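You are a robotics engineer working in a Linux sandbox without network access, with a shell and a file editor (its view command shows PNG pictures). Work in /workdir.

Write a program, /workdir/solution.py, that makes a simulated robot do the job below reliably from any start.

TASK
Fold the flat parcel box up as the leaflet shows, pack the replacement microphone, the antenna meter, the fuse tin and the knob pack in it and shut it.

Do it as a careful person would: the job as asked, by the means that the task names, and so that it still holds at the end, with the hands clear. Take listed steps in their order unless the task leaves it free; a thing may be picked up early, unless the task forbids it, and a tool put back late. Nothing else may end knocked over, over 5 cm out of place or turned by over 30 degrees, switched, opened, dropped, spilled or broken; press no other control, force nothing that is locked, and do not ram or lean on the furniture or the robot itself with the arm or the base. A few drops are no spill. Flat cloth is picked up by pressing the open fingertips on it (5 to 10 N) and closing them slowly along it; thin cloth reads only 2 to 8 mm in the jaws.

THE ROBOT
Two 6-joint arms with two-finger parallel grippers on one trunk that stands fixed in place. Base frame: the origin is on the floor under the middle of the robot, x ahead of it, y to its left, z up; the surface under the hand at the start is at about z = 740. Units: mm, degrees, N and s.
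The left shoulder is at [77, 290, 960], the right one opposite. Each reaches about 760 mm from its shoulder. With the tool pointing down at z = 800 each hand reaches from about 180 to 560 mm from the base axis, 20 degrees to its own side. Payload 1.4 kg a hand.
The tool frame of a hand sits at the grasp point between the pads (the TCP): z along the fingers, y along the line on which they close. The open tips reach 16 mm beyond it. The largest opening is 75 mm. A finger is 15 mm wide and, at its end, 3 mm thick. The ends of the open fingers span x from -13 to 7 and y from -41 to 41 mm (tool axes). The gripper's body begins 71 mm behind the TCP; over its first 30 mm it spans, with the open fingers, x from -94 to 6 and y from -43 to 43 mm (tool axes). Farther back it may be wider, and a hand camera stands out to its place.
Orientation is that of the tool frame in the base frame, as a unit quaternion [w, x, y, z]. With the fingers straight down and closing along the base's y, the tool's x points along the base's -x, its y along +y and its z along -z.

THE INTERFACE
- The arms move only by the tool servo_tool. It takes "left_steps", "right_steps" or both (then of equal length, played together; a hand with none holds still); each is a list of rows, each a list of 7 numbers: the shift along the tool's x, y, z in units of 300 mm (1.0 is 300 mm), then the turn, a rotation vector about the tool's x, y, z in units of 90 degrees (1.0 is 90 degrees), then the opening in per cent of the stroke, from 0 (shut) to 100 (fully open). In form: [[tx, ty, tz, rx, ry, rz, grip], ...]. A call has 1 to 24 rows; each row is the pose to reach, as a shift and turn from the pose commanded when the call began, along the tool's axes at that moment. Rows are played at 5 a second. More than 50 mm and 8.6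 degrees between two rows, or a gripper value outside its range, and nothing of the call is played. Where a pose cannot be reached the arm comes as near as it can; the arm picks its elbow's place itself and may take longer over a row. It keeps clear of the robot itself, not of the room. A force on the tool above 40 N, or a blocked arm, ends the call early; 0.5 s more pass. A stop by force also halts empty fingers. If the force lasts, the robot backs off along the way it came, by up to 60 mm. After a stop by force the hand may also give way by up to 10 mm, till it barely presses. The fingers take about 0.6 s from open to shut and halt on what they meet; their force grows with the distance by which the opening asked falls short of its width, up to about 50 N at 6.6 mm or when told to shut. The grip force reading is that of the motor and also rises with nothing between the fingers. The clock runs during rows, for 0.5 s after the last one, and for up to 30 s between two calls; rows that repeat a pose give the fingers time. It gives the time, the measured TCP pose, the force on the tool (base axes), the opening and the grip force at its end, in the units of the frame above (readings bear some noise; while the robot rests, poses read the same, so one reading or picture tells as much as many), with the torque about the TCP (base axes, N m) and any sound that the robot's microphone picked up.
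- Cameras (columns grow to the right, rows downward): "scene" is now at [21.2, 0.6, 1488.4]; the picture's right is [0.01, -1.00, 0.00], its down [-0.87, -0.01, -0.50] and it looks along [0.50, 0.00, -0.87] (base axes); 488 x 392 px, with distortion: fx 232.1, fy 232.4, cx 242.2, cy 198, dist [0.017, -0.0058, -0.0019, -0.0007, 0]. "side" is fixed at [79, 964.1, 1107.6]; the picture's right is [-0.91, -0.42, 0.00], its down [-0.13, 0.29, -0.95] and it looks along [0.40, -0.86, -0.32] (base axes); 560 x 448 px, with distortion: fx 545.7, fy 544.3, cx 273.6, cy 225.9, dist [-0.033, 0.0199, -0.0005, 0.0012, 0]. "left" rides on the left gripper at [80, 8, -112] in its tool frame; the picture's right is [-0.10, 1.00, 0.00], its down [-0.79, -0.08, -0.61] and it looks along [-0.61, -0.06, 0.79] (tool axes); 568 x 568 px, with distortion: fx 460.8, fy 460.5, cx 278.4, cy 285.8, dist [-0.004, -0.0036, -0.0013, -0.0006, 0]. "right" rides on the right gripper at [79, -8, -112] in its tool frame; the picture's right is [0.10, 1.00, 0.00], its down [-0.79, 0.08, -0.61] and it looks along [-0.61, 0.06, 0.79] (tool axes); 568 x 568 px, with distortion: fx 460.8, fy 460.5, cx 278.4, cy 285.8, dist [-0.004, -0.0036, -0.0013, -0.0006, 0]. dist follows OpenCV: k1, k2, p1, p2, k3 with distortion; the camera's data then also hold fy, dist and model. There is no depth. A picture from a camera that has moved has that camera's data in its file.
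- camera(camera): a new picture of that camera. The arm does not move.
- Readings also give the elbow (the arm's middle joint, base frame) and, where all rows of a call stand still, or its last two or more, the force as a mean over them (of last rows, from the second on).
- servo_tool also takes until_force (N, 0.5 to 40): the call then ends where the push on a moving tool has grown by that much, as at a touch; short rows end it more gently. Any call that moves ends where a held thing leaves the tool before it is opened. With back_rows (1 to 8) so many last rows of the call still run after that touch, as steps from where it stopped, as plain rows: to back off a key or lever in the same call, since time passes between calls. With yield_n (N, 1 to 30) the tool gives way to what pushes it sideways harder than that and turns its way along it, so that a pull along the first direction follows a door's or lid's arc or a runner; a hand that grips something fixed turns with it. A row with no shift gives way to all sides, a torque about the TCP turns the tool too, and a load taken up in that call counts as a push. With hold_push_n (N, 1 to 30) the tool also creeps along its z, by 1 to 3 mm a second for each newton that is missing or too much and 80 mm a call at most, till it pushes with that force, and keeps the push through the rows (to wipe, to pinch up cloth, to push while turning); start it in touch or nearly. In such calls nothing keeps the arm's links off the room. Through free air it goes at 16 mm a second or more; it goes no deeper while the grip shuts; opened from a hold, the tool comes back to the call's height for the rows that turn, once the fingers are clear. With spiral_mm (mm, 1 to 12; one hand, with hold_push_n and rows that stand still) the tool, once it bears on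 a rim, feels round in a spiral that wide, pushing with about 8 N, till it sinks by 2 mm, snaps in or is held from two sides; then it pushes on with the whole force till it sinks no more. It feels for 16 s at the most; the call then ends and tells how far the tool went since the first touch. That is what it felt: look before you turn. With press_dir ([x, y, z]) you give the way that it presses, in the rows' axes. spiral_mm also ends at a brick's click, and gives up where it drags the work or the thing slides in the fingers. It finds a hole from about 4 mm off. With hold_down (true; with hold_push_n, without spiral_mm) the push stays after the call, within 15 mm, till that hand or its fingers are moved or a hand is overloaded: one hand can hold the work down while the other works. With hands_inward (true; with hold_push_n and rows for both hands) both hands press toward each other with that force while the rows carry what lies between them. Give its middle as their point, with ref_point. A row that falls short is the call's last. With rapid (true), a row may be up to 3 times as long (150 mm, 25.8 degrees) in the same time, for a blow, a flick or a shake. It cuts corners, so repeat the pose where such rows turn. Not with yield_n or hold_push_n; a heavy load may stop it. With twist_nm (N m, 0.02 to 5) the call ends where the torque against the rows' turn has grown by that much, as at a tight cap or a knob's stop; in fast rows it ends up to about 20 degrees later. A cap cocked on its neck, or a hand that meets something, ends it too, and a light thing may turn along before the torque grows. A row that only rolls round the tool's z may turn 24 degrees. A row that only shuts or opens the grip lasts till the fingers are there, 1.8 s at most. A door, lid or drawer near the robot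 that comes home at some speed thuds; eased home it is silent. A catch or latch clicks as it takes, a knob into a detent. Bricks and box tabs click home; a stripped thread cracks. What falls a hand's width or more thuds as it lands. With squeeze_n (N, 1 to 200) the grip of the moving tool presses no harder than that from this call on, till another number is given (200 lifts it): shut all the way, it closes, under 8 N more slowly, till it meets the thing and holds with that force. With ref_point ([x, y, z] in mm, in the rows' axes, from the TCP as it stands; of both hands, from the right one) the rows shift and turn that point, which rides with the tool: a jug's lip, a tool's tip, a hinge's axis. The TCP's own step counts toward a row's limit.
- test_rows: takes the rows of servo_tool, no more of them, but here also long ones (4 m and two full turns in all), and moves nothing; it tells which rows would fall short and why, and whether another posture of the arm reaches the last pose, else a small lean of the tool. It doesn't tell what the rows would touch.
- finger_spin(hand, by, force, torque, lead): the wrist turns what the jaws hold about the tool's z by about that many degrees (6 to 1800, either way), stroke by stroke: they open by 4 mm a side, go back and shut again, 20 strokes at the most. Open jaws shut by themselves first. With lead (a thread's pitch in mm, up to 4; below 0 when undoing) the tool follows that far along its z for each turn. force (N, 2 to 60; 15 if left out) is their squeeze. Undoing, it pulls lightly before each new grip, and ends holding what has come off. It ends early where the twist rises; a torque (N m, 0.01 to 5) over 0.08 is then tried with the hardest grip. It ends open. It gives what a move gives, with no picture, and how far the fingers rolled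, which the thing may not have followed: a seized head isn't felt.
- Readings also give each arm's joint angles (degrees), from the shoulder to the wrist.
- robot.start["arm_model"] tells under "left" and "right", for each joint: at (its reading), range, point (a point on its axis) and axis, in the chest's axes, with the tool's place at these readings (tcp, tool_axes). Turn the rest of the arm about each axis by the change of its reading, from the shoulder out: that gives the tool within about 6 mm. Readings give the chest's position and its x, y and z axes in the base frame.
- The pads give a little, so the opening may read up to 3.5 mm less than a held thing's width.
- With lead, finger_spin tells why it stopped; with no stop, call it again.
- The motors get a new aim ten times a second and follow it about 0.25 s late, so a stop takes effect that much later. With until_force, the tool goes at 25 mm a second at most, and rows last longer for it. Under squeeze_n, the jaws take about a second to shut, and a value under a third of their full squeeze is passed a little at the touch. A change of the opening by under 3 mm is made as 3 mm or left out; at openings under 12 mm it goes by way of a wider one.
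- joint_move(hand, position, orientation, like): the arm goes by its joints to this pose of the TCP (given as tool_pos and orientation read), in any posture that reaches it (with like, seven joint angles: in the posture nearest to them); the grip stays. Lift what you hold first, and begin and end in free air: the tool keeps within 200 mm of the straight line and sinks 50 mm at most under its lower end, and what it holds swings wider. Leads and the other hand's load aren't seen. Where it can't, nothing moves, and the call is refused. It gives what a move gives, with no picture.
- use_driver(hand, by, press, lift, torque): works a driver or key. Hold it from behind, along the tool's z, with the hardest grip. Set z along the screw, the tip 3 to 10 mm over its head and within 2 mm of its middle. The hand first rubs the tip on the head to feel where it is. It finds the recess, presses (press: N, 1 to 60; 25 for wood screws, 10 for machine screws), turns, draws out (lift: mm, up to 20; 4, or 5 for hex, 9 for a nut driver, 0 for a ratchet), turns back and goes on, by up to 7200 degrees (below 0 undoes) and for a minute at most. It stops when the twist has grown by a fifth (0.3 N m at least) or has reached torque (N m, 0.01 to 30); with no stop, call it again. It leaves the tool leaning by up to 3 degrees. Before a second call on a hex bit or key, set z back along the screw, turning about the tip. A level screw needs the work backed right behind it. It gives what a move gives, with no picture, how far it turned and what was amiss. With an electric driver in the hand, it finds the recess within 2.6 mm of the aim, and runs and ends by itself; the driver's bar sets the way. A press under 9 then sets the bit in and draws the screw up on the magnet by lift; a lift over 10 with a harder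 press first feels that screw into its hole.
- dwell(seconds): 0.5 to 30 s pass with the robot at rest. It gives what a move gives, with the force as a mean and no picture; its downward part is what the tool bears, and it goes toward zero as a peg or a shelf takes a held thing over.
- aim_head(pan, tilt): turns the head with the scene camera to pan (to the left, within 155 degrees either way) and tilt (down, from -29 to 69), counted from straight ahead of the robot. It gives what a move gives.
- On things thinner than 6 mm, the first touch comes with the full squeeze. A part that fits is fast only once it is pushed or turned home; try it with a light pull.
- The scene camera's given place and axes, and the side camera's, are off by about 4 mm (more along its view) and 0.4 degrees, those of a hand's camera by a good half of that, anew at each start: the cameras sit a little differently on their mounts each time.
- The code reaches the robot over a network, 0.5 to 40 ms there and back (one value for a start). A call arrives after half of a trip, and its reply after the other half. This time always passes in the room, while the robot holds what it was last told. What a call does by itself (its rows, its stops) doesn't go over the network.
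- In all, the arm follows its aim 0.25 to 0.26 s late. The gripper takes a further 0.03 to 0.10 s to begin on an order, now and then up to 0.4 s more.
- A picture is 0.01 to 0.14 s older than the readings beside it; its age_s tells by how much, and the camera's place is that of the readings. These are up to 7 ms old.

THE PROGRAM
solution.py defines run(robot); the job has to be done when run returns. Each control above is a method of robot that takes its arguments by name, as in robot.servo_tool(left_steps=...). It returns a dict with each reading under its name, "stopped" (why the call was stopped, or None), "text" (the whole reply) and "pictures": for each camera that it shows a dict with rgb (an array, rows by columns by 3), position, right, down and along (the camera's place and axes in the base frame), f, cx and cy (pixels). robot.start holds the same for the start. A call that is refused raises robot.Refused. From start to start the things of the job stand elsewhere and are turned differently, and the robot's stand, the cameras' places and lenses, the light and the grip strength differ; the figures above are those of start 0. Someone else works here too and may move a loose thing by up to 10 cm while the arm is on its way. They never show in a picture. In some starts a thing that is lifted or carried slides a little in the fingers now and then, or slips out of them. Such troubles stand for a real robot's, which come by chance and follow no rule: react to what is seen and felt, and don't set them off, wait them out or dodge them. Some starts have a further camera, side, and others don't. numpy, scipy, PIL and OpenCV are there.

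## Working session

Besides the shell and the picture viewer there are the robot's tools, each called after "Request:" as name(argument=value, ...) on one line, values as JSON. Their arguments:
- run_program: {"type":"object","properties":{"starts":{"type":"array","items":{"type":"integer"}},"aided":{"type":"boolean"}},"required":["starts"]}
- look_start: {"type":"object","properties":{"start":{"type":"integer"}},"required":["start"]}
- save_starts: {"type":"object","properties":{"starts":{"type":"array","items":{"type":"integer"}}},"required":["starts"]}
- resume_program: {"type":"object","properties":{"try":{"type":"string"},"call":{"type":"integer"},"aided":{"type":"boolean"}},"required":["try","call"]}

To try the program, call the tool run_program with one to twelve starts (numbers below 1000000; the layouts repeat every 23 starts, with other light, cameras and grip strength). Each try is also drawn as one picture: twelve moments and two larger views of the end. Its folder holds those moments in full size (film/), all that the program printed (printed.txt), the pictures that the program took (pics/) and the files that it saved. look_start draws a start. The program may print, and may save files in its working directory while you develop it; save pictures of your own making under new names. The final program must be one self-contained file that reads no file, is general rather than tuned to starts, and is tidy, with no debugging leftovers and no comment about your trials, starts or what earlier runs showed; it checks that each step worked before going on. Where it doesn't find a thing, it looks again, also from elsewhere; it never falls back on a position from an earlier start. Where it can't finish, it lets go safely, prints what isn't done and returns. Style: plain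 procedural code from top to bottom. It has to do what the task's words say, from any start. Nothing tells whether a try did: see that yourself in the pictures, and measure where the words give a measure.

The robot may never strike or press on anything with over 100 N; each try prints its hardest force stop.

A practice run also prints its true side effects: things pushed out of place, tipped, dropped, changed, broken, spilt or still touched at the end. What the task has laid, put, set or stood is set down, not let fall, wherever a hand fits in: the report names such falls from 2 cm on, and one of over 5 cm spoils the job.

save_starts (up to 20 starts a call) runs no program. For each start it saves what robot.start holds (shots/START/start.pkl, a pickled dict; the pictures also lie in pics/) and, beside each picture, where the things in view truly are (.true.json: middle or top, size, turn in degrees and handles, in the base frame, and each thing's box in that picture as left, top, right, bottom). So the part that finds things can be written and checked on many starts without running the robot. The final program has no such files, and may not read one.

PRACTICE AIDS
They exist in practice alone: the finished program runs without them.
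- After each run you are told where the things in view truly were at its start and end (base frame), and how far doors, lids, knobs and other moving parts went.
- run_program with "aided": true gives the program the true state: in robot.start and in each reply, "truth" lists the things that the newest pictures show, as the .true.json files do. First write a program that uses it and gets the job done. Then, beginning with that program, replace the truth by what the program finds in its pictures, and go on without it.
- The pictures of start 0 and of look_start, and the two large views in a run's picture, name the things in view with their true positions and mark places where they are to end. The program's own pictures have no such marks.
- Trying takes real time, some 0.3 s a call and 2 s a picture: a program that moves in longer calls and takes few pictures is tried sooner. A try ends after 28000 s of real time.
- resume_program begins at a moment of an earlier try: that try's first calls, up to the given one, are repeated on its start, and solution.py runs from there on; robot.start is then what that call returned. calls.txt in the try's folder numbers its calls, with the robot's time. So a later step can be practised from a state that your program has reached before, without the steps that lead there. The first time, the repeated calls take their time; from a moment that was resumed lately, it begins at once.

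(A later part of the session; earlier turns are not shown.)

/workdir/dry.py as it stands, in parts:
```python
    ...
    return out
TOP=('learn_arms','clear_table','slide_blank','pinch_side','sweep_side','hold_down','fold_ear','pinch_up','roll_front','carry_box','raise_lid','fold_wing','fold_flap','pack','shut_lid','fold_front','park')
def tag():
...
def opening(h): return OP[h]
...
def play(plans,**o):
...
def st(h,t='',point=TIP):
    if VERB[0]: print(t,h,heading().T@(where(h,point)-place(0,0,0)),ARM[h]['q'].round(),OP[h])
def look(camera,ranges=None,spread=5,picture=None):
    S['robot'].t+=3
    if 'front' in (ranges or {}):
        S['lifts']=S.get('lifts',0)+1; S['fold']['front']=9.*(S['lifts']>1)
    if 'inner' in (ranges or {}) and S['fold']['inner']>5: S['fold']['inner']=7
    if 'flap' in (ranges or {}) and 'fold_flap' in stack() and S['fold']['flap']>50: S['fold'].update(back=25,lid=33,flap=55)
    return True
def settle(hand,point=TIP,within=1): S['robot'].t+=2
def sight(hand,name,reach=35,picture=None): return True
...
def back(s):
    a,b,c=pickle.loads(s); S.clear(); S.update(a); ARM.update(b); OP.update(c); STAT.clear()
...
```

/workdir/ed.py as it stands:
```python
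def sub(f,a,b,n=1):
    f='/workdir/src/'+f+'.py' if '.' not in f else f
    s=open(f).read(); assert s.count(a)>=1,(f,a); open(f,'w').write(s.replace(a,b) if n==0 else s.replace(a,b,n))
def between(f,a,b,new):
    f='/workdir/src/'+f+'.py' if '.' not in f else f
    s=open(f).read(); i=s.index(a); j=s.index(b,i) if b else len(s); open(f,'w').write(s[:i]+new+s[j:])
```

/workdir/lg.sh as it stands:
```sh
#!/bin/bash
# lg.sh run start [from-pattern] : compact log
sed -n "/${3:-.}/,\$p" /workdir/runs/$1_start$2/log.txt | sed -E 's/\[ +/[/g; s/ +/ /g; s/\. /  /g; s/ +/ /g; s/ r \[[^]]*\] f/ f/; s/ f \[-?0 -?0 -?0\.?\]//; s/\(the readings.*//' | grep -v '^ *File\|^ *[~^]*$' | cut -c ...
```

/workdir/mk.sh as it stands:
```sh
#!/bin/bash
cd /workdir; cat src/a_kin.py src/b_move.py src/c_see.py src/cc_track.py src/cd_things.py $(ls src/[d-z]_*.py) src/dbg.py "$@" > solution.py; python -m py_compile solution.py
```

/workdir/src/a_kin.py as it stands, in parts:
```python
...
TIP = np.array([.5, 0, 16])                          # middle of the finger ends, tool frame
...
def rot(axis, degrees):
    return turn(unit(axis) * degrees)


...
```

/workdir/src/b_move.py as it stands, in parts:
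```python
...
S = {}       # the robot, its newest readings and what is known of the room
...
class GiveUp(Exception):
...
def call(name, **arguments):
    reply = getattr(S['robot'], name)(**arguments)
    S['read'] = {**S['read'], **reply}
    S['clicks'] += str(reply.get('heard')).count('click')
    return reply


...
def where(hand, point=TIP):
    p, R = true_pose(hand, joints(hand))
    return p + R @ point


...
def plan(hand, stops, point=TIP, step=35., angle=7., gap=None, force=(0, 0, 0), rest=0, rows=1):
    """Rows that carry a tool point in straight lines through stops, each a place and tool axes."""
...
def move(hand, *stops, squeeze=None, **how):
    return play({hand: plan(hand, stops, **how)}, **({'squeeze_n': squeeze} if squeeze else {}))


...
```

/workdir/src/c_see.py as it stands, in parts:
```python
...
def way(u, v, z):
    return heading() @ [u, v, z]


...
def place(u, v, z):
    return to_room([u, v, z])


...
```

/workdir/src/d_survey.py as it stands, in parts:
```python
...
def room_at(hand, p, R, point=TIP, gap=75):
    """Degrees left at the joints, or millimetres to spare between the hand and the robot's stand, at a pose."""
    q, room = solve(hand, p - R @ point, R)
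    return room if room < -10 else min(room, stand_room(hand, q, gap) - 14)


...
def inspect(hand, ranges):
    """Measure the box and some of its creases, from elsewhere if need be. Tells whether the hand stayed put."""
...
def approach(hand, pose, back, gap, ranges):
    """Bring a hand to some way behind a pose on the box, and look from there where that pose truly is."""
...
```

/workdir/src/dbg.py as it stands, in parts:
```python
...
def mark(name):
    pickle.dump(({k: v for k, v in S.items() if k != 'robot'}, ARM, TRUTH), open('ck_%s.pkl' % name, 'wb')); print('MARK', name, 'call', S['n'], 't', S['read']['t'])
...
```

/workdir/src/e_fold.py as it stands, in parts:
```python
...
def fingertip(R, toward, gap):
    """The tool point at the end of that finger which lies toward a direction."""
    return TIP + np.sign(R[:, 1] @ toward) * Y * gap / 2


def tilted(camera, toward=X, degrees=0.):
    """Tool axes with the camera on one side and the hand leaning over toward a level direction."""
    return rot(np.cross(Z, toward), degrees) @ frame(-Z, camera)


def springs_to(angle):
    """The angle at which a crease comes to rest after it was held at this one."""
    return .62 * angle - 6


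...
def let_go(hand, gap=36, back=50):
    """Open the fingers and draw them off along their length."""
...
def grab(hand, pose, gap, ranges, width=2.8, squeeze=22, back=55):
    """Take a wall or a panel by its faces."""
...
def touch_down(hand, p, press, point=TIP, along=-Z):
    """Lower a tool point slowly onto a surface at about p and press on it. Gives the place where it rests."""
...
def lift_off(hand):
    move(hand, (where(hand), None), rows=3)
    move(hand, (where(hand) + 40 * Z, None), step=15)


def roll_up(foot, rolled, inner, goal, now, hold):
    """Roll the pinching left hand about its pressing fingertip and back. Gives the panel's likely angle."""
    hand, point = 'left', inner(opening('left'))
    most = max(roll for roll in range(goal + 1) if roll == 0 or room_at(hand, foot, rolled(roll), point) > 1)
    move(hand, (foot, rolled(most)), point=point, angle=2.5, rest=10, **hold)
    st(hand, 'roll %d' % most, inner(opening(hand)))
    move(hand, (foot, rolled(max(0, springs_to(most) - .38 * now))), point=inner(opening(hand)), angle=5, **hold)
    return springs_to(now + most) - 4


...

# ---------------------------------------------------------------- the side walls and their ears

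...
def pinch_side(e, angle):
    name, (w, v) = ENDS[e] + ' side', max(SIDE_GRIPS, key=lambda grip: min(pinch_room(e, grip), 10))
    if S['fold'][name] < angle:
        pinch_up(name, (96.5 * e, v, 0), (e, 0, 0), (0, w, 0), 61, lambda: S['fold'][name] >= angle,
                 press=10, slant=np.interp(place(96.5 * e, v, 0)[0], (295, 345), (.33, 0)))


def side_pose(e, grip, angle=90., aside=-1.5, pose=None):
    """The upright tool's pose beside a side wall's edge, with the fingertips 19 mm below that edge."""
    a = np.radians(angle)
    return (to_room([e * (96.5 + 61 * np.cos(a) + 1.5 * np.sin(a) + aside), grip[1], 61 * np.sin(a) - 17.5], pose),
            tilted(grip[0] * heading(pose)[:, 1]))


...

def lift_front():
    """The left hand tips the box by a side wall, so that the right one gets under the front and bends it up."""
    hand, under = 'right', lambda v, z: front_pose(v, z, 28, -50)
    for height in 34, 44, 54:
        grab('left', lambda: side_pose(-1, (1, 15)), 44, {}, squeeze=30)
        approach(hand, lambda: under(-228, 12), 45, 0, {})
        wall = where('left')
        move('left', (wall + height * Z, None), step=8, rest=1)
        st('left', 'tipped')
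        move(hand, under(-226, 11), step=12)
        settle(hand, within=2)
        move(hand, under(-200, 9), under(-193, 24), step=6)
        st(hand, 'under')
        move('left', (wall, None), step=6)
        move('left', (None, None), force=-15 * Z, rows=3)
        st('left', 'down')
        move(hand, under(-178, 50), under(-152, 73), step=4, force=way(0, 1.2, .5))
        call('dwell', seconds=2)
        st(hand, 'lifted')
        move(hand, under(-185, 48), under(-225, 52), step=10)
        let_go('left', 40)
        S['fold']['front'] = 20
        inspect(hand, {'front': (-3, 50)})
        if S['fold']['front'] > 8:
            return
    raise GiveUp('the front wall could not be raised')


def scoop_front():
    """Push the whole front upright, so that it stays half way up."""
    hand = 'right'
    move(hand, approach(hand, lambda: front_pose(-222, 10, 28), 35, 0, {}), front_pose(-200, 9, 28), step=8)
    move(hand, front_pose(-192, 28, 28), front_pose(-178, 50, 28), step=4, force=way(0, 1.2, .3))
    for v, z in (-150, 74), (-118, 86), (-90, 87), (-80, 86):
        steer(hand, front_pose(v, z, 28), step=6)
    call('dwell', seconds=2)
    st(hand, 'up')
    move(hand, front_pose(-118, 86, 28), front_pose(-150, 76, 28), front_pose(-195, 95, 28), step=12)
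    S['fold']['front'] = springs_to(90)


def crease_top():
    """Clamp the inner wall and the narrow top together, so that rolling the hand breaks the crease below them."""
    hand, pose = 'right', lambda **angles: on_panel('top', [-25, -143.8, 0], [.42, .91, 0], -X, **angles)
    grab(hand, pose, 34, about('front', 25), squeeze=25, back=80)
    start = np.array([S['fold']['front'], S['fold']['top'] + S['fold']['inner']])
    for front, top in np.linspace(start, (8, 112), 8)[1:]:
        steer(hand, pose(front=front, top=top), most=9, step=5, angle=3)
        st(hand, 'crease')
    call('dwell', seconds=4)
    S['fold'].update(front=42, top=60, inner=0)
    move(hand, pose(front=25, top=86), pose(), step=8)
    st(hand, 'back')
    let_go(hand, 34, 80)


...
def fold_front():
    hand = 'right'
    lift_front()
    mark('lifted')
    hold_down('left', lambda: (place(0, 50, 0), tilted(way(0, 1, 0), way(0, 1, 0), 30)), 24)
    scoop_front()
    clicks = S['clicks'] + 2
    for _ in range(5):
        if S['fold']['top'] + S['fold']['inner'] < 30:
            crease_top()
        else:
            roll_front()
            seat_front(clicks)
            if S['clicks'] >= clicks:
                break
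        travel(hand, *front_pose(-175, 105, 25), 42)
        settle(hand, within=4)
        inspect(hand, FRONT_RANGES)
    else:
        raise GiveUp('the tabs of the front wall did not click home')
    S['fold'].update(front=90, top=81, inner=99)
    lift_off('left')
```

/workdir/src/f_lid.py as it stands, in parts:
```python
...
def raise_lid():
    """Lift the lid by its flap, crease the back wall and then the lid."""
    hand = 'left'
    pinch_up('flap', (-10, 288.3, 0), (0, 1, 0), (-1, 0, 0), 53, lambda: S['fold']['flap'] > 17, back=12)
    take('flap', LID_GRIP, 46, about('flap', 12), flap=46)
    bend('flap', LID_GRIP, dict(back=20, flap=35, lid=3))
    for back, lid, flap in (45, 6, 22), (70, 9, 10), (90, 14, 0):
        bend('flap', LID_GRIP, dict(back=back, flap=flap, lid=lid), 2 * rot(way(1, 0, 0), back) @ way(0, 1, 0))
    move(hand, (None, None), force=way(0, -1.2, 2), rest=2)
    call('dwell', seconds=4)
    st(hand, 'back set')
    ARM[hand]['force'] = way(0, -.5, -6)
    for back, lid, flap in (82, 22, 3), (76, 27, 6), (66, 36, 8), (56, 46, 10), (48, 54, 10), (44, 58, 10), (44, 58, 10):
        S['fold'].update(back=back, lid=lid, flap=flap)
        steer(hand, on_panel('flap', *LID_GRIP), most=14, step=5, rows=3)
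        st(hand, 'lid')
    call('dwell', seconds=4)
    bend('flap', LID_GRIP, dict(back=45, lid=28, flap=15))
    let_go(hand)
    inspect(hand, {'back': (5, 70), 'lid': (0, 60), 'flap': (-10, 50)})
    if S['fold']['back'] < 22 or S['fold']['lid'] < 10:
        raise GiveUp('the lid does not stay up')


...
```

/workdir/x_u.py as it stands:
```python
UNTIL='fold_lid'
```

```bash
cd /workdir; grep -v look runs/054_start6/log.txt | sed -E 's/\[ +/[/g; s/ +/ /g' | cut -c1-200; ./lg.sh 055 3 | sed -E 's/ box \[(.*)\]/ \1/'
```

```text
resumed /workdir/runs/053_start6/ck_fold_sides.pkl
[114] bias -2.5 press 10 sq 8 | press [93.1 -1.4] tilt -2.3 | sq [104.2 -0.8] tilt -1.7 op 51.9 7.2 a 1.6 | roll tilt 11.7 op 31.6 a 0.0 rest -0.0
[124] bias -4.0 press 10 sq 8 | press [93.9 -0.4] tilt -3.4 | sq [102.8 -0.6] tilt -3.0 op 55.4 5.1 a 0.0 | roll tilt 11.3 op 36.0 a 0.0 rest 0.0
[135] bias -5.5 press 10 sq 8 | press [95.4 1. ] tilt -4.3 | sq [109.1 -0.5] tilt -3.2 op 50.5 4.8 a 0.3 | roll tilt 11.7 op 15.7 a 0.0 rest 0.0
[151] bias -2.5 press 18 sq 8 | press [92.4 -2. ] tilt -2.4 | sq [97. -1.6] tilt -2.5 op 60.3 6.8 a 0.8 | roll tilt 10.8 op 45.8 a 0.1 then 0.0 rest -0.1
[166] bias -4.0 press 18 sq 8 | press [92.9 -1.9] tilt -2.6 | sq [96.4 -1.5] tilt -2.6 op 63.8 5.6 a 0.4 | roll tilt 11.0 op 60.3 a 13.7 then 0.0 rest 0.0
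[179] bias -5.5 press 18 sq 8 | press [93. -0.2] tilt -4.2 | sq [104.1 -1.5] tilt -3.1 op 57.7 6.9 a 0.1 | roll tilt 12.3 op 57.4 a 15.5 then 15.5 rest 2.7
[200] bias -2.5 press 18 sq 13 | press [90.3 -2.6] tilt -2.7 | sq [98.1 -1.5] tilt -1.8 op 58.6 8.0 a 3.9 | roll tilt 11.0 op 57.4 a 16.7 then 16.7 rest 2.5
[215] bias -4.0 press 18 sq 13 | press [91.7 -1.6] tilt -3.4 | sq [101.9 -1.3] tilt -2.7 op 56.3 11.7 a 3.1 | roll tilt 11.8 op 56.3 a 17.5 then 17.6 rest 3.4
[232] bias -5.5 press 18 sq 13 | press [90.8 -1.5] tilt -3.5 | sq [102.9 -1.4] tilt -2.8 op 56.3 11.1 a 4.8 | roll tilt 11.8 op 56.0 a 19.7 then 20.0 rest 4.8
[250] bias -2.5 press 25 sq 16 | press [90.6 -3.2] tilt -2.6 | sq [92.8 -2.2] tilt -2.5 op 64.7 11.4 a 5.2 | roll tilt 10.1 op 63.8 a 19.4 then 19.5 rest 7.9
[263] bias -4.0 press 25 sq 16 | press [92. -3.3] tilt -2.7 | sq [96.2 -2.4] tilt -2.8 op 62.1 14.4 a 8.0 | roll tilt 10.4 op 61.5 a 22.5 then 22.6 rest 9.1
[278] bias -5.5 press 25 sq 16 | press [94.8 -2. ] tilt -3.5 | sq [102.3 -2.3] tilt -3.0 op 58.3 14.5 a 8.8 | roll tilt 11.7 op 57.7 a 24.1 then 24.2 rest 9.2
[299] bias -2.5 press 10 sq 8 | press [90.4 -1.4] tilt -2.5 | sq [97.5 -0.7] tilt -1.9 op 58.6 4.9 a 10.4 | roll tilt 11.6 op 55.7 a 24.5 then 24.5 rest 9.9
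[313] bias -4.0 press 10 sq 8 | press [92.6 -0.2] tilt -3.8 | sq [101.3 -0.6] tilt -3.1 op 56.0 8.4 a 7.9 | roll tilt 11.8 op 55.7 a 22.6 then 22.7 rest 9.7
[328] bias -5.5 press 10 sq 8 | press [91.3 2.1] tilt -5.5 | sq [104.1 -0.3] tilt -4.0 op 52.5 4.9 a 6.0 | roll tilt 12.6 op 49.6 a 23.1 then 23.2 rest 10.7
[349] bias -2.5 press 18 sq 8 | press [91.2 -3. ] tilt -2.4 | sq [96.2 -2. ] tilt -2.2 op 60.9 8.0 a 11.5 | roll tilt 10.8 op 60.3 a 25.3 then 25.4 rest 11.3
[364] bias -4.0 press 18 sq 8 | press [91.9 -2. ] tilt -3.2 | sq [98.3 -2. ] tilt -2.9 op 60.9 9.6 a 11.5 | roll tilt 10.8 op 60.3 a 26.1 then 26.2 rest 11.7
[381] bias -5.5 press 18 sq 8 | press [91.8 -0. ] tilt -4.7 | sq [105.5 -1.8] tilt -3.1 op 55.1 11.4 a 9.2 | roll tilt 12.7 op 55.1 a 25.1 then 25.1 rest 8.5
[401] bias -2.5 press 18 sq 13 | press [91.9 -2.7] tilt -2.6 | sq [95.9 -2. ] tilt -2.5 op 61.5 9.1 a 8.7 | roll tilt 11.1 op 57.7 a 22.6 then 22.6 rest 10.6
[414] bias -4.0 press 18 sq 13 | press [92.9 -2.1] tilt -3.2 | sq [99.4 -2.1] tilt -3.0 op 58.9 8.7 a 10.7 | roll tilt 11.3 op 57.4 a 25.4 then 25.5 rest 11.2
[428] bias -5.5 press 18 sq 13 | press [92.2 -0.1] tilt -4.7 | sq [103.9 -1.3] tilt -3.3 op 56.3 14.3 a 8.2 | roll tilt 12.3 op 56.3 a 24.3 then 24.4 rest 11.8
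[447] bias -2.5 press 25 sq 16 | press [91. -3.8] tilt -2.6 | sq [93.9 -2.9] tilt -2.6 op 62.6 14.4 a 12.0 | roll tilt 10.2 op 61.8 a 26.1 then 26.2 rest 12.0
[462] bias -4.0 press 25 sq 16 | press [93.2 -3.5] tilt -2.6 | sq [95.7 -2.6] tilt -2.6 op 62.6 12.9 a 12.0 | roll tilt 11.3 op 57.4 a 26.9 then 26.9 rest 11.3
[477] bias -5.5 press 25 sq 16 | press [92.5 -1.3] tilt -4.2 | sq [102.8 -2.5] tilt -3.1 op 57.4 13.3 a 10.7 | roll tilt 11.7 op 57.4 a 26.0 then 26.1 rest 10.9
 NOTE 483 stopped in row 5 (left hand): the force on the tool changed by as much as was asked; the commanded pose now lies on the row's line, as far along as the tool got []
told-j [-0.2 1.4 -0.9 1.8 -0.5 -1.1]
[492] after stop l [171.5 26. 82.7] e [0.4 1. 0.2] r [0.2 0. 0.1] f [0. 0. 0.] op 75.1 0.1 RS=10 box [376, 155, 741] 36 0 
DONE RS=10 box [376, 155, 741] 36 0
resumed /workdir/runs/053_start3/ck_fold_front.pkl
MARK fold_front call 474 t 726.9
 look 477 left moved [-1 0.2 0.6] share 0.95 n 144 err [6.1 5.6 0.9]
[479] around l [-97.3 14.6 42.7] e [-0.8 -0.4 -0.8] op 44.3 0.1 LBE=87 LFE=87 LS=86 RBE=87 RFE=86 RS=86 393, 169, 742 0 0 
[480] gripped l [-96.9 15.5 41.6] e [-0.4 0.5 -1.9] op 2.2 31.4 LS=89 392, 169, 742 0 0 
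 look 485 right moved [-1.1 1.1 0.2] share 0.94 n 230 err [5.8 6.7 1.2]
[486] tipped l [-94.8 13.7 77.7] e [1.4 -0.7 2.4] op 2.2 31.0 LS=80 392, 169, 763 0 9 
[492] under r [-49.6 -202.3 19.5] e [0.4 -9.3 -4.5] op 0.0 15.7 FW=3 WT=1 388, 174, 763 0 10 
[494] down l [-101.7 19.1 40.6] e [-5.5 4.6 -0.8] f [0 0 -15.] op 2.2 31.0 FW=7 IW=3 LS=90 WT=4 388, 175, 742 0 0 
[496] lifted r [-50.9 -167.2 67.7] e [-0.9 -15.2 -5.3] f [-0 1.2 0.5] op 0.0 16.1 FW=11 IW=14 WT=37 388, 175, 741 0 0 
 look 504 right moved [-5.9 5 0.6] share 0.87 n 224 err [5.5 5.1 1.7] front 2/-0 u0.7 s0.8
 look 507 left moved [0.5 -1.3 -0.8] share 0.82 n 125 err [6 3.7 0.9]
[510] around l [-96.1 13.7 43.2] e [0.4 -1.3 -0.3] op 44.3 0.0 FW=0 IW=0 LS=86 WT=16 387, 176, 742 0 0 
[511] gripped l [-94.6 13.2 44.4] e [1.9 -1.8 0.9] op 2.2 31.3 LS=89 389, 175, 742 0 0 
 look 515 right moved [1.3 0.8 0.2] share 0.82 n 203 err [4.7 5.3 1.1]
[516] tipped l [-94 12.5 86.8] e [1.3 0.1 -1.9] op 2.2 31.3 LS=78 388, 174, 767 0 10 
[523] under r [-50.2 -196.8 20 ] e [-0.2 -3.8 -4 ] op 0.0 16.3 FW=2 WT=18 386, 175, 767 0 11 
[525] down l [-97.3 13 43.2] e [-2 0.5 -1.4] f [0 0 -15.] op 2.2 31.5 FW=5 IW=2 LS=89 WT=21 388, 174, 742 0 0 
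[527] lifted r [-50.6 -157.4 67.9] e [-0.6 -5.4 -5.1] f [0 1.2 0.5] op 0.0 16.4 FW=19 IW=11 WT=40 388, 175, 741 0 0 
 look 533 right moved [0.3 1 -0.4] share 0.65 n 160 err [6 6.7 0.9] front 18/7 u0.4 s0.3
 look 537 right moved [-0.5 -0.3 0.2] share 0.79 n 310 err [5.5 6.5 1.1] front 18/7 u0.4 s0.4
MARK lifted call 537 t 816.3
 look 541 left moved [0.7 -2.2 -0.3] share 0.86 n 166 err [6.2 4.3 0.8]
[547] hold l [-5.4 51.9 0.6] e [-5.4 1.9 -3.5] f [0 0 -24.] op 0.0 6.1 FW=6? IW=1 LS=86 WT=20 388, 175, 741 0 0 
 look 551 right moved [0.5 3.8 0.4] share 0.59 n 108 err [6.7 8.1 1.2]
[558] up r [-7.1 -74.3 95.5] e [2.9 5.7 9.5] f [0.1 1.6 -2.1] op 0.0 30.2 FW=82 IW=6 RFE=88 WT=32 388, 175, 741 0 0 
 look 563 right moved [0.3 -2.4 0.4] share 0.55 n 144 err [7 5.6 1.6] front 47/42 u0.4 s0.3
 look 563 right moved [0 -2.9 0.5] share 0.55 n 144 err [6.8 5.2 1.7] front 48/42 u0.5 s0.3
 look 567 right moved [1.2 -3.3 -0.2] share 0.82 n 307 err [7.9 4.7 1 ] front 54/42 u0.3 s0.5
[573] around r [-24.7 -117.8 55.1] e [0.3 -0.6 1.3] op 34.6 0.1 FW=42 IW=1 RFE=87 WT=20 388, 175, 741 0 0 
[574] gripped r [-23 -118.5 54.5] e [2 -1.3 0.6] op 2.5 26.8 FW=51 IW=-6 WT=8 388, 175, 741 0 0 
[575] crease r [-22.2 -121.6 52.6] e [2.8 0.5 2.9] f [-0.1 0.2 -0.4] op 2.5 27.0 FW=47 IW=-1 WT=16 389, 175, 741 0 0 
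[576] crease r [-22.1 -123.9 50.8] e [2.9 2.5 5.9] f [0 0.4 -1.5] op 2.5 27.0 FW=44 IW=2 WT=24 389, 175, 741 0 0 
[577] crease r [-22.7 -127.3 46.5] e [2.3 2.8 7 ] f [0.3 0.6 -2.9] op 2.5 26.6 FW=39 IW=6 WT=34 389, 175, 741 0 0 
[578] crease r [-23.4 -132.6 38.1] e [1.6 0.5 4.6] f [0.4 0.7 -3.8] op 2.5 26.8 FW=29 IW=9 WT=51 389, 175, 741 0 0 
[579] crease r [-23.1 -136.9 27.8] e [1.9 -1.5 0.7] f [0.2 0.9 -3.9] op 2.5 26.5 FW=18 WT=71 389, 175, 741 0 0 
[580] crease r [-23.9 -137.8 19.6] e [1.1 -0.8 -0.6] f [0 0.9 -3.7] op 2.5 26.9 FW=10 WT=89 389, 175, 741 0 0 ROOM 23
Traceback (most recent call last):
<run_path>.GiveUp: the arms would touch
FAILED in fold_front: GiveUp('the arms would touch') FW=10 IW=9 LBE=87 LFE=87 LS=86 RBE=87 RFE=86 RS=85 WT=89 389, 175, 741 0 0
```

```bash
cd /workdir && python - <<'E'
from ed import *
between('e_fold', "def lift_front():", "def crease_top", '''def lift_front():
    """The left hand tips the box by a side wall, so that a right finger gets under the front and bends it up."""
    hand, axes = 'right', lambda: tilted(way(-1, 0, 0), way(0, -1, 0), 50)
    pad = fingertip(axes(), way(0, -1, 0), 46)
    under = lambda v, z: (place(-42, v, z), axes())
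    for height in 36, 42, 48:
        grab('left', lambda: side_pose(-1, (1, 25)), 44, {}, squeeze=30)
        approach(hand, lambda: (under(-226, 8)[0] + axes() @ (TIP - pad) + 25 * Z, axes()), 20, 46, {})
        wall = where('left')
        move('left', (wall + height * Z, None), step=8, rest=1)
        st('left', 'tipped')
        move(hand, under(-226, 8), point=pad, step=12)
        settle(hand, pad, 2)
        move(hand, under(-184, 7), point=pad, step=6)
        st(hand, 'under', pad)
        move('left', (wall, None), step=6)
        move('left', (None, None), force=-18 * Z, rows=3)
        st('left', 'down')
        move(hand, under(-181, 42), under(-166, 74), point=pad, step=5, force=way(0, .5, 1.2))
        st(hand, 'mid', pad)
        move(hand, under(-144, 93), under(-122, 103), point=pad, step=5, force=way(0, 1.4, .6))
        call('dwell', seconds=3)
        st(hand, 'lifted', pad)
        move(hand, under(-144, 93), under(-170, 70), under(-215, 75), point=pad, step=10)
        let_go('left', 40)
        S['fold']['front'] = 35
        inspect(hand, {'front': (-3, 55)})
        if S['fold']['front'] > 25:
            return
    raise GiveUp('the front wall could not be raised')


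''')
sub('e_fold',"    scoop_front()\n","")
sub('e_fold',"(place(0, 50, 0), tilted(way(0, 1, 0), way(0, 1, 0), 30)), 24)","(place(0, 58, 0), tilted(way(0, 1, 0), way(0, 1, 0), 40)), 22)")
sub('e_fold',"np.linspace(start, (8, 112), 8)","np.linspace(start, (4, 113), 8)")
sub('e_fold',"S['fold'].update(front=42, top=60, inner=0)\n    move(hand, pose(front=25, top=86), pose(), step=8)","S['fold'].update(front=48, top=60, inner=0)\n    move(hand, pose(front=25, top=86), pose(), step=8)")
sub('dry.py',"S['lifts']=S.get('lifts',0)+1; S['fold']['front']=9.*(S['lifts']>1)","S['lifts']=S.get('lifts',0)+1")
sub('dry.py',"'roll_front','carry_box'","'roll_front','lift_front','crease_top','seat_front','carry_box'")
sub('dry.py',"def settle(","def mark(n): pass\ndef settle(")
E
cat lib.py | head -20; python dry.py 3 9 14
```

```text
import glob
exec(''.join(open(f).read() for f in ['/workdir/src/a_kin.py','/workdir/src/b_move.py','/workdir/src/c_see.py','/workdir/src/cc_track.py','/workdir/src/cd_things.py']+sorted(glob.glob('/workdir/src/[d-z]_*.py'))))
import pickle,json,time,sys
from PIL import Image
np.set_printoptions(precision=2,suppress=True,linewidth=200)
TNAMES = {'front': 'front wall', 'top': 'wall top', 'inner': 'inner wall', 'back': 'back wall', 'lid': 'lid', 'flap': 'lid flap'}
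for _e, _n in (('near', 'left'), ('far', 'right')):
    TNAMES.update({_e + ' side': _n + ' side', _e + ' wing': _n + ' lid wing', _e + ' front ear': _n + ' front ear', _e + ' back ear': _n + ' back ear'})
def load(l):
    S['gains']=dict(l.get('gains',{})); ARM.update(l['arm']); S['box']=np.array(l['box'])
    T=l['truth']; S['fold']={k:T.get(v,{}).get('now',0.) for k,v in TNAMES.items()} if T else dict(l['fold'])
    p=prepare(l['pic'],l['cam'],{h:(l['q'][h],l['op'][h]) for h in SIDE})
    return p
def overlay(p,camera,pose,fold,scale=1):
    im=cv2.resize(p['rgb'],None,fx=scale,fy=scale,interpolation=cv2.INTER_CUBIC).copy()
    h=cv2.resize(p['hidden'],None,fx=scale,fy=scale,interpolation=cv2.INTER_NEAREST)
    cv2.drawContours(im,cv2.findContours(h,cv2.RETR_LIST,cv2.CHAIN_APPROX_NONE)[0],-1,(0,120,255),1)
    m=visible_marks(p,camera,panel_frames(pose,fold),fold,MARK_PANEL>=0)
    for at,ac,b,line,rim in zip(m['at'],m['across'],m['band'],m['line'],m['rim']):
        a=((at+.5)*scale-.5); c=a+ac*b*scale
3 t=1202 calls=441 cpu=8  
9 t=1156 calls=420 cpu=8  sweep_side.t leaf=23 | sweep_side leaf=0 | pinch_up.t leaf=20 | pinch_up leaf=-6 | hold_down stand=10 | crease_top.t stand=5
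14 t=1260 calls=473 cpu=11  slide_blank -eased=0 | lift_front items=0 | pack items=-1
```

```bash
cd /workdir && python - <<'E'
from ed import *
between('e_fold', "def roll_up(", "# ---------------------------------------------------------------- the side walls", '''PINCHES = [(16, 10, -4), (20, 13, -5.5), (20, 11, -3), (24, 15, -4.5)]      # press, squeeze and the hand's first tilt


def roll_up(foot, rolled, inner, now, hold):
    """Roll the pinching left hand about its pressing fingertip and back. Gives the panel's likely angle."""
    hand, point = 'left', inner(opening('left'))
    most = max(roll for roll in range(45) if roll == 0 or room_at(hand, foot, rolled(roll), point) > 1)
    move(hand, (foot, rolled(most)), point=point, angle=2.5, rest=10, **hold)
    st(hand, 'roll %d' % most, inner(opening(hand)))
    if opening(hand) < 30:
        return now
    move(hand, (foot, rolled(max(0, springs_to(most) - .38 * now))), point=inner(opening(hand)), angle=5, **hold)
    return springs_to(now + most) - 4


def pinch_up(name, spot, out, camera, length, enough, back=0, slant=0.):
    """Raise a flat panel: one fingertip presses beside its crease, the other takes its edge, and the hand rolls."""
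    hand = 'left'
    rolled = lambda roll: rot(np.cross(way(*out), Z), roll) @ tilted(way(*camera), way(*camera), back)
    inner = lambda gap: fingertip(rolled(0), -way(*out), gap)
    above = lambda: (place(*spot) + 32.5 * way(*out), rolled(-2.5))
    for attempt in range(10):
        approach(hand, above, 62, 75, {name: (-4, min(75, S['fold'][name] + 32))})
        now = S['fold'][name]
        if now >= enough:
            return
        press, squeeze, tilt = PINCHES[attempt % len(PINCHES)] if now < 8 else (11, 8, -2.5)
        width = length * np.cos(np.radians(now)) + 1.5 * np.sin(np.radians(now))
        gap = min(75., width + 13)
        foot = place(*spot) - 5 * way(*out) + 3 * Z
        move(hand, (foot + (now + 18) * Z, rolled(tilt)), (foot + 11 * Z, None), point=inner(gap), gap=gap, step=15)
        settle(hand, inner(gap))
        hold = dict(force=-press * (Z + slant * way(*out)))
        foot = touch_down(hand, foot, press, inner(gap), hold['force'] / press) + 2 * way(*out)
        st(hand, 'press', inner(gap))
        rows = []
        for gap in np.linspace(gap, width + 2, max(2, int((gap - width - 2) / 3.2) + 1))[1:]:
            rows += plan(hand, [(foot, None)], point=inner(gap), gap=gap, rows=2, **hold)
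        play({hand: rows}, squeeze_n=200)
        move(hand, (None, None), point=inner(gap), gap=0, squeeze=squeeze, rest=2, **hold)
        st(hand, 'sq', inner(opening(hand)))
        if opening(hand) > width - 12:
            S['fold'][name] = max(now, roll_up(foot, rolled, inner, now, hold))
        if opening(hand) < 30:
            lift_off(hand)
        else:
            move(hand, (foot + 3 * Z, None), point=inner(75), gap=75, rest=2)
            foot = foot - 3 * way(*out)
            move(hand, (foot + 8 * Z, rolled(0)), (foot + 60 * Z, None), point=inner(75))
    raise GiveUp('the %s could not be raised' % name)


''')
sub('e_fold','''61, lambda: S['fold'][name] >= angle,
                 press=10, slant=''','''61, angle,
                 slant=''')
sub('f_lid',"53, lambda: S['fold']['flap'] > 17, back=12)","53, 17, back=12)")
E
python dry.py 3; ./mk.sh x_u.py; ./lg.sh 053 18 'MARK fold_lid' | sed -E 's/ box \[(.*)\]/ \1/' | tail -n +6 | head -24;  ./lg.sh 053 1 '\[618\]' | sed -E 's/ box \[(.*)\]/ \1/' | W=220 head -40
```

```text
3 t=1203 calls=441 cpu=8  
 look 591 left moved [3.6 -1.4 -0.3] share 0.79 n 75 err [-3 -1.5 -0.1] flap -0/0 u2.2 s0.7
[597] press l [-12.9 285.3 0.9] e [-2.9 2 -0.9] f [0 0 -12.] op 65.9 0.1 409, 77, 742 8 0 
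[599] sq l [-12.7 290.2 1 ] e [-2.7 2.8 -0.6] f [0 0 -12.] op 50.9 6.4 409, 77, 742 8 0 
[601] roll 44 l [-12.7 289.3 3.3] e [-2.7 3.1 0.6] f [0 0 -12.] op 48.3 8.4 LF=47 409, 77, 742 8 0 
 look 608 left moved [1.7 0.1 0.2] share 0.69 n 66 err [-1.3 -1.4 0.1] flap 21/21 u1.9 s0.6
 look 612 left moved [-0.7 -2.3 -0 ] share 0.87 n 184 err [-2 -3.7 0.1] flap 21/21 u1.1 s0.6
[615] around l [-14.8 310.3 25.3] e [0.2 0.7 1.7] op 44.8 0.0 LF=7 409, 77, 742 8 0 
[616] gripped l [-16.5 307.1 22.2] e [-1.5 -2.5 -1.3] op 0.0 44.3 LF=16 409, 77, 742 8 0 
 look 622 left moved [1.2 -0.2 -0 ] share 0.87 n 183 err [-0.8 -3.6 0.1] flap 15/16 u1.2 s0.5
[628] around l [-14.4 307.8 24.7] e [0.6 -1.8 1.2] op 45.4 0.0 LF=6 409, 77, 742 8 0 
[629] gripped l [-9.8 313.6 20.8] e [5.2 4 -2.8] op 0.0 34.9 LF=14 409, 77, 742 8 0 
 look 636 left moved [-2.2 -0 -0.2] share 0.98 n 203 err [-3.2 -3.6 -0.2] flap 10/10 u1.0 s0.9
[642] around l [-14.2 309.1 23.5] e [0.8 -0.5 -0.1] op 46.4 0.0 LF=1 409, 77, 742 8 1 
[643] gripped l [-14.8 310.6 22.4] e [0.2 0.9 -1.1] op 0.0 30.6 LF=9 409, 77, 742 8 1 
Traceback (most recent call last):
<run_path>.GiveUp: the card could not be taken
FAILED in fold_lid: GiveUp('the card could not be taken') FW=89 IW=98 LBE=87 LFE=89 LS=88 LF=9 RBE=87? RFE=89 RS=88 WT=82 409, 77, 742 8 1
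[618] carried r [-18.1 -73.9 38 ] e [-2.1 -0.7 -2.3] f [0 0 -12.] op 9.0 36.3 BW=42 L=26? LF=13? 396, 71, 741 26 0 
 look 624 left moved [1.4 3.6 -0.3] share 0.97 n 69 err [10.1 2.7 0.4] back 43/44 u1.9 s1.0 lid 26/24 u2.1 s1.0
[630] around l [-133.8 163.9 141.2] e [-0.8 1.5 -1.6] op 66.9 0.0 396, 71, 741 26 0 
[631] gripped l [-133.8 163.9 141.5] e [-0.8 1.5 -1.2] op 2.5 21.7 396, 71, 742 26 0 
[635] wing l [-59.8 106.1 160.3] e [-6.2 4 -0.8] op 2.5 21.5 LLW=153 L=30 LF=-23 396, 71, 742 26 0 
 look 640 left moved [-1.2 -2.2 0.2] share 0.63 n 175 err [8.9 0.4 0.6] NW 89/89 u2.4 s0.8 back 39/42 u4.3 s0.4 lid 17/25 u7.1 s0.7
 look 647 left moved [2.9 -0.1 -0.2] share 0.84 n 282 err [11.8 0.3 0.4] NW 88/89 u1.4 s0.9 back 42/40 u1.1 s0.8 lid 25/28 u1.1 s0.7
 look 652 left moved [-6.8 -2.4 0.4] share 0.82 n 82 err [5 -2 0.7] back 42/43 u3.1 s0.8 lid 26/24 u3.2 s0.8
 look 660 left moved [7.1 4.2 0.1] share 0.84 n 205 err [12.1 1.9 1.1] back 41/42 u1.1 s0.8 lid 26/25 u1.1 s0.8
[667] around l [133.9 167 139.3] e [0.9 0.3 -0.7] op 66.4 0.0 LLW=88? L=25 LF=-3 396, 71, 741 26 0 
[668] gripped l [132.7 166.3 138.1] e [-0.3 -0.4 -1.9] op 2.5 21.8 396, 71, 741 26 0 
[672] wing l [49.2 105.7 157 ] e [-4.4 3.6 -4.1] op 2.5 22.9 L=32 LF=-17 RLW=153 397, 72, 742 26 0 
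 look 678 left moved [-4.4 -0.1 -0.1] share 0.87 n 256 err [7.5 1.3 1 ] FW 81/88 u1.1 s0.9 back 43/42 u1.0 s0.7 lid 18/25 u0.9 s0.8
 look 682 left moved [-2.5 0.8 -0.8] share 0.52 n 127 err [5 2.1 0.2] back 40/42 u4.9 s0.5 lid 16/25 u6.7 s0.5
 look 682 left moved [-3.9 2.4 -0.9] share 0.52 n 125 err [3.6 3.7 0 ] back 41/42 u5.0 s0.5 lid 17/25 u6.7 s0.5
 look 687 left moved [2.2 1.5 -0.2] share 0.82 n 187 err [9.6 2.7 0.8] back 43/42 u1.1 s0.7 lid 24/25 u1.2 s0.7
[695] around l [98.2 130.7 156.4] e [0.2 2.4 -0.9] op 44.0 0.1 L=25 LF=-3 RLW=88 397, 72, 741 26 0 
[696] gripped l [96.8 130.6 156.5] e [-1.2 2.3 -0.9] op 2.5 21.9 RLW=79 397, 72, 741 26 0 
[700] wing l [53.9 110.5 157.6] e [1.4 5.7 -3.3] op 2.5 22.5 L=34 LF=-21 RLW=156 397, 72, 741 26 0 
 look 706 left moved [-2.3 -1.5 0.3] share 0.82 n 271 err [7.3 1 1.3] FW 80/93 u1.0 s0.7 back 43/42 u1.0 s0.7 lid 18/25 u0.9 s0.7
 look 711 left moved [-4 0.9 -1.3] share 0.52 n 85 err [3.3 1.9 0 ] back 42/42 u2.5 s0.3 lid 21/25 u3.0 s0.2
 look 711 left moved [-5.9 4.6 -1.6] share 0.54 n 111 err [1.4 5.6 -0.3] back 39/42 u5.1 s0.5 lid 21/25 u6.9 s0.5
 look 718 left moved [1.2 2 -0.4] share 0.83 n 195 err [8.5 3 0.9] back 43/42 u1.1 s0.8 lid 24/24 u1.2 s0.7
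[727] around l [101.2 128 158.3] e [2.5 -0.4 1 ] op 44.0 0.1 L=25 LF=-3 RLW=92 397, 72, 741 26 0 
[728] gripped l [99.2 127.3 158.2] e [0.5 -1 0.9] op 2.2 21.4 RLW=78 397, 72, 741 26 0 
[732] wing l [49.6 109.7 160.2] e [-2.2 2.9 -0.6] op 2.5 22.4 L=31 LF=-22 RLW=159 397, 72, 742 26 0 
 look 737 left moved [-1.5 -1.1 0.1] share 0.87 n 278 err [7 1.7 0.9] FW 80/95 u1.1 s0.9 back 42/41 u1.0 s0.8 lid 19/26 u0.9 s0.8
Traceback (most recent call last):
<run_path>.GiveUp: the far wing does not stay in
FAILED in fold_lid: GiveUp('the far wing does not stay in') BW=42? FW=90 IW=98 LBE=87? LFE=89 LLW=88? LS=89 L=25 LF=-3 RBE=87? RFE=89 RLW=95 RS=88 WT=81 box [397, 72, 741
```

Request:
resume_program(try="053_start3", call=474, aided=true)

```text
start 3: the program ran to its end; ended at 968 s after 168 calls; force stops 1, the hardest at 40 N; side effects: pz box is still touched; picture: runs/056_start3/film.png
truly, at the start (base frame, mm): flat parcel box middle [463.0, 265.0, 741.0], turned 30.0 degrees; replacement microphone middle [578.0, -190.0, 752.0], turned -159.0 degrees; flat parcel box inside top [462.0, 266.0, 743.0], turned 30.0 degrees; antenna meter middle [294.0, 49.0, 751.0], turned -95.0 degrees; fuse tin middle [435.0, -74.0, 749.0], turned -24.0 degrees; knob pack middle [554.0, -66.0, 750.0], turned -92.0 degrees; flat parcel box left side middle [353.0, 202.0, 741.0], turned to 0.0 degrees (shut 90.0, open 0.0); flat parcel box left back ear middle [301.0, 293.0, 741.0], turned to 0.0 degrees (shut 90.0, open 0.0); flat parcel box back wall middle [409.0, 360.0, 741.0], turned to -0.0 degrees (shut 90.0, open 0.0); flat parcel box left front ear middle [405.0, 110.0, 741.0], turned to -0.0 degrees (shut 90.0, open 0.0); flat parcel box front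 wall middle [518.0, 169.0, 741.0], turned to -0.0 degrees (shut 90.0, open 0.0); flat parcel box left lid wing middle [255.0, 397.0, 741.0], turned to 0.0 degrees (shut 90.0, open 0.0); flat parcel box lid middle [357.0, 451.0, 741.0], turned to -0.0 degrees (shut 90.0, open 0.0); flat parcel box wall top middle [534.0, 140.0, 741.0], turned to -0.0 degrees (shut 90.0, open 0.0); flat parcel box right side middle [574.0, 328.0, 741.0], turned to -0.0 degrees (shut 90.0, open 0.0); flat parcel box right back ear middle [522.0, 419.0, 741.0], turned to 0.0 degrees (shut 90.0, open 0.0)
truly, at the end (base frame, mm): flat parcel box middle [395.0, 171.0, 741.0], turned 0.0 degrees; flat parcel box inside top [395.0, 172.0, 743.0], turned 0.0 degrees; antenna meter middle [435.0, -200.0, 751.0], turned -91.0 degrees; fuse tin middle [407.0, -116.0, 749.0], turned -92.0 degrees; knob pack middle [554.0, -66.0, 750.0], turned -92.0 degrees; flat parcel box back wall middle [395.0, 281.0, 742.0], turned to 0.3 degrees (shut 90.0, open 0.0); flat parcel box right back ear middle [465.0, 248.0, 775.0], turned to 87.5 degrees (shut 90.0, open 0.0); flat parcel box left back ear middle [325.0, 248.0, 775.0], turned to 87.2 degrees (shut 90.0, open 0.0); flat parcel box inner wall middle [396.0, 38.0, 796.0], turned to -0.3 degrees (shut 90.0, open 0.0); flat parcel box wall top middle [396.0, 34.0, 763.0], turned to 80.5 degrees (shut 90.0, open 0.0); flat parcel box right side middle [495.0, 171.0, 772.0], turned to 84.1 degrees (shut 90.0, open 0.0); flat parcel box left side middle [296.0, 170.0, 772.0], turned to 84.1 degrees (shut 90.0, open 0.0); flat parcel box front wall middle [396.0, 62.0, 751.0], turned to 17.4 degrees (shut 90.0, open 0.0); flat parcel box left front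 ear middle [325.0, 94.0, 775.0], turned to 87.8 degrees (shut 90.0, open 0.0); flat parcel box lid middle [394.0, 385.0, 742.0], turned to -0.3 degrees (shut 90.0, open 0.0); flat parcel box right front ear middle [466.0, 94.0, 775.0], turned to 87.0 degrees (shut 90.0, open 0.0)
truly, parts that move: flat parcel box left side turns from 90 (shut) to 0 (open) degrees: 0 at the start, 0 to 90.3 on the way, 84.1 at the end; flat parcel box left back ear turns from 90 (shut) to 0 (open) degrees: 0 at the start, 0 to 87.4 on the way, 87.2 at the end; flat parcel box back wall turns from 90 (shut) to 0 (open) degrees: -0 at the start, -0.2 to 0.5 on the way, 0.3 at the end; flat parcel box left front ear turns from 90 (shut) to 0 (open) degrees: -0 at the start, -0 to 123.4 on the way, 87.8 at the end; flat parcel box front wall turns from 90 (shut) to 0 (open) degrees: -0 at the start, -1.1 to 61.4 on the way, 17.4 at the end; flat parcel box left lid wing turns from 90 (shut) to 0 (open) degrees: 0 at the start, 0 to 0 on the way, 0 at the end; flat parcel box lid turns from 90 (shut) to 0 (open) degrees: -0 at the start, -0.3 to -0 on the way, -0.3 at the end; flat parcel box wall top turns from 90 (shut) to 0 (open) degrees: -0 at the start, -0 to 155 on the way, 80.5 at the end
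FAILED in fold_front: GiveUp('the tabs of the front wall did not click home') t 966.0 calls 642
```

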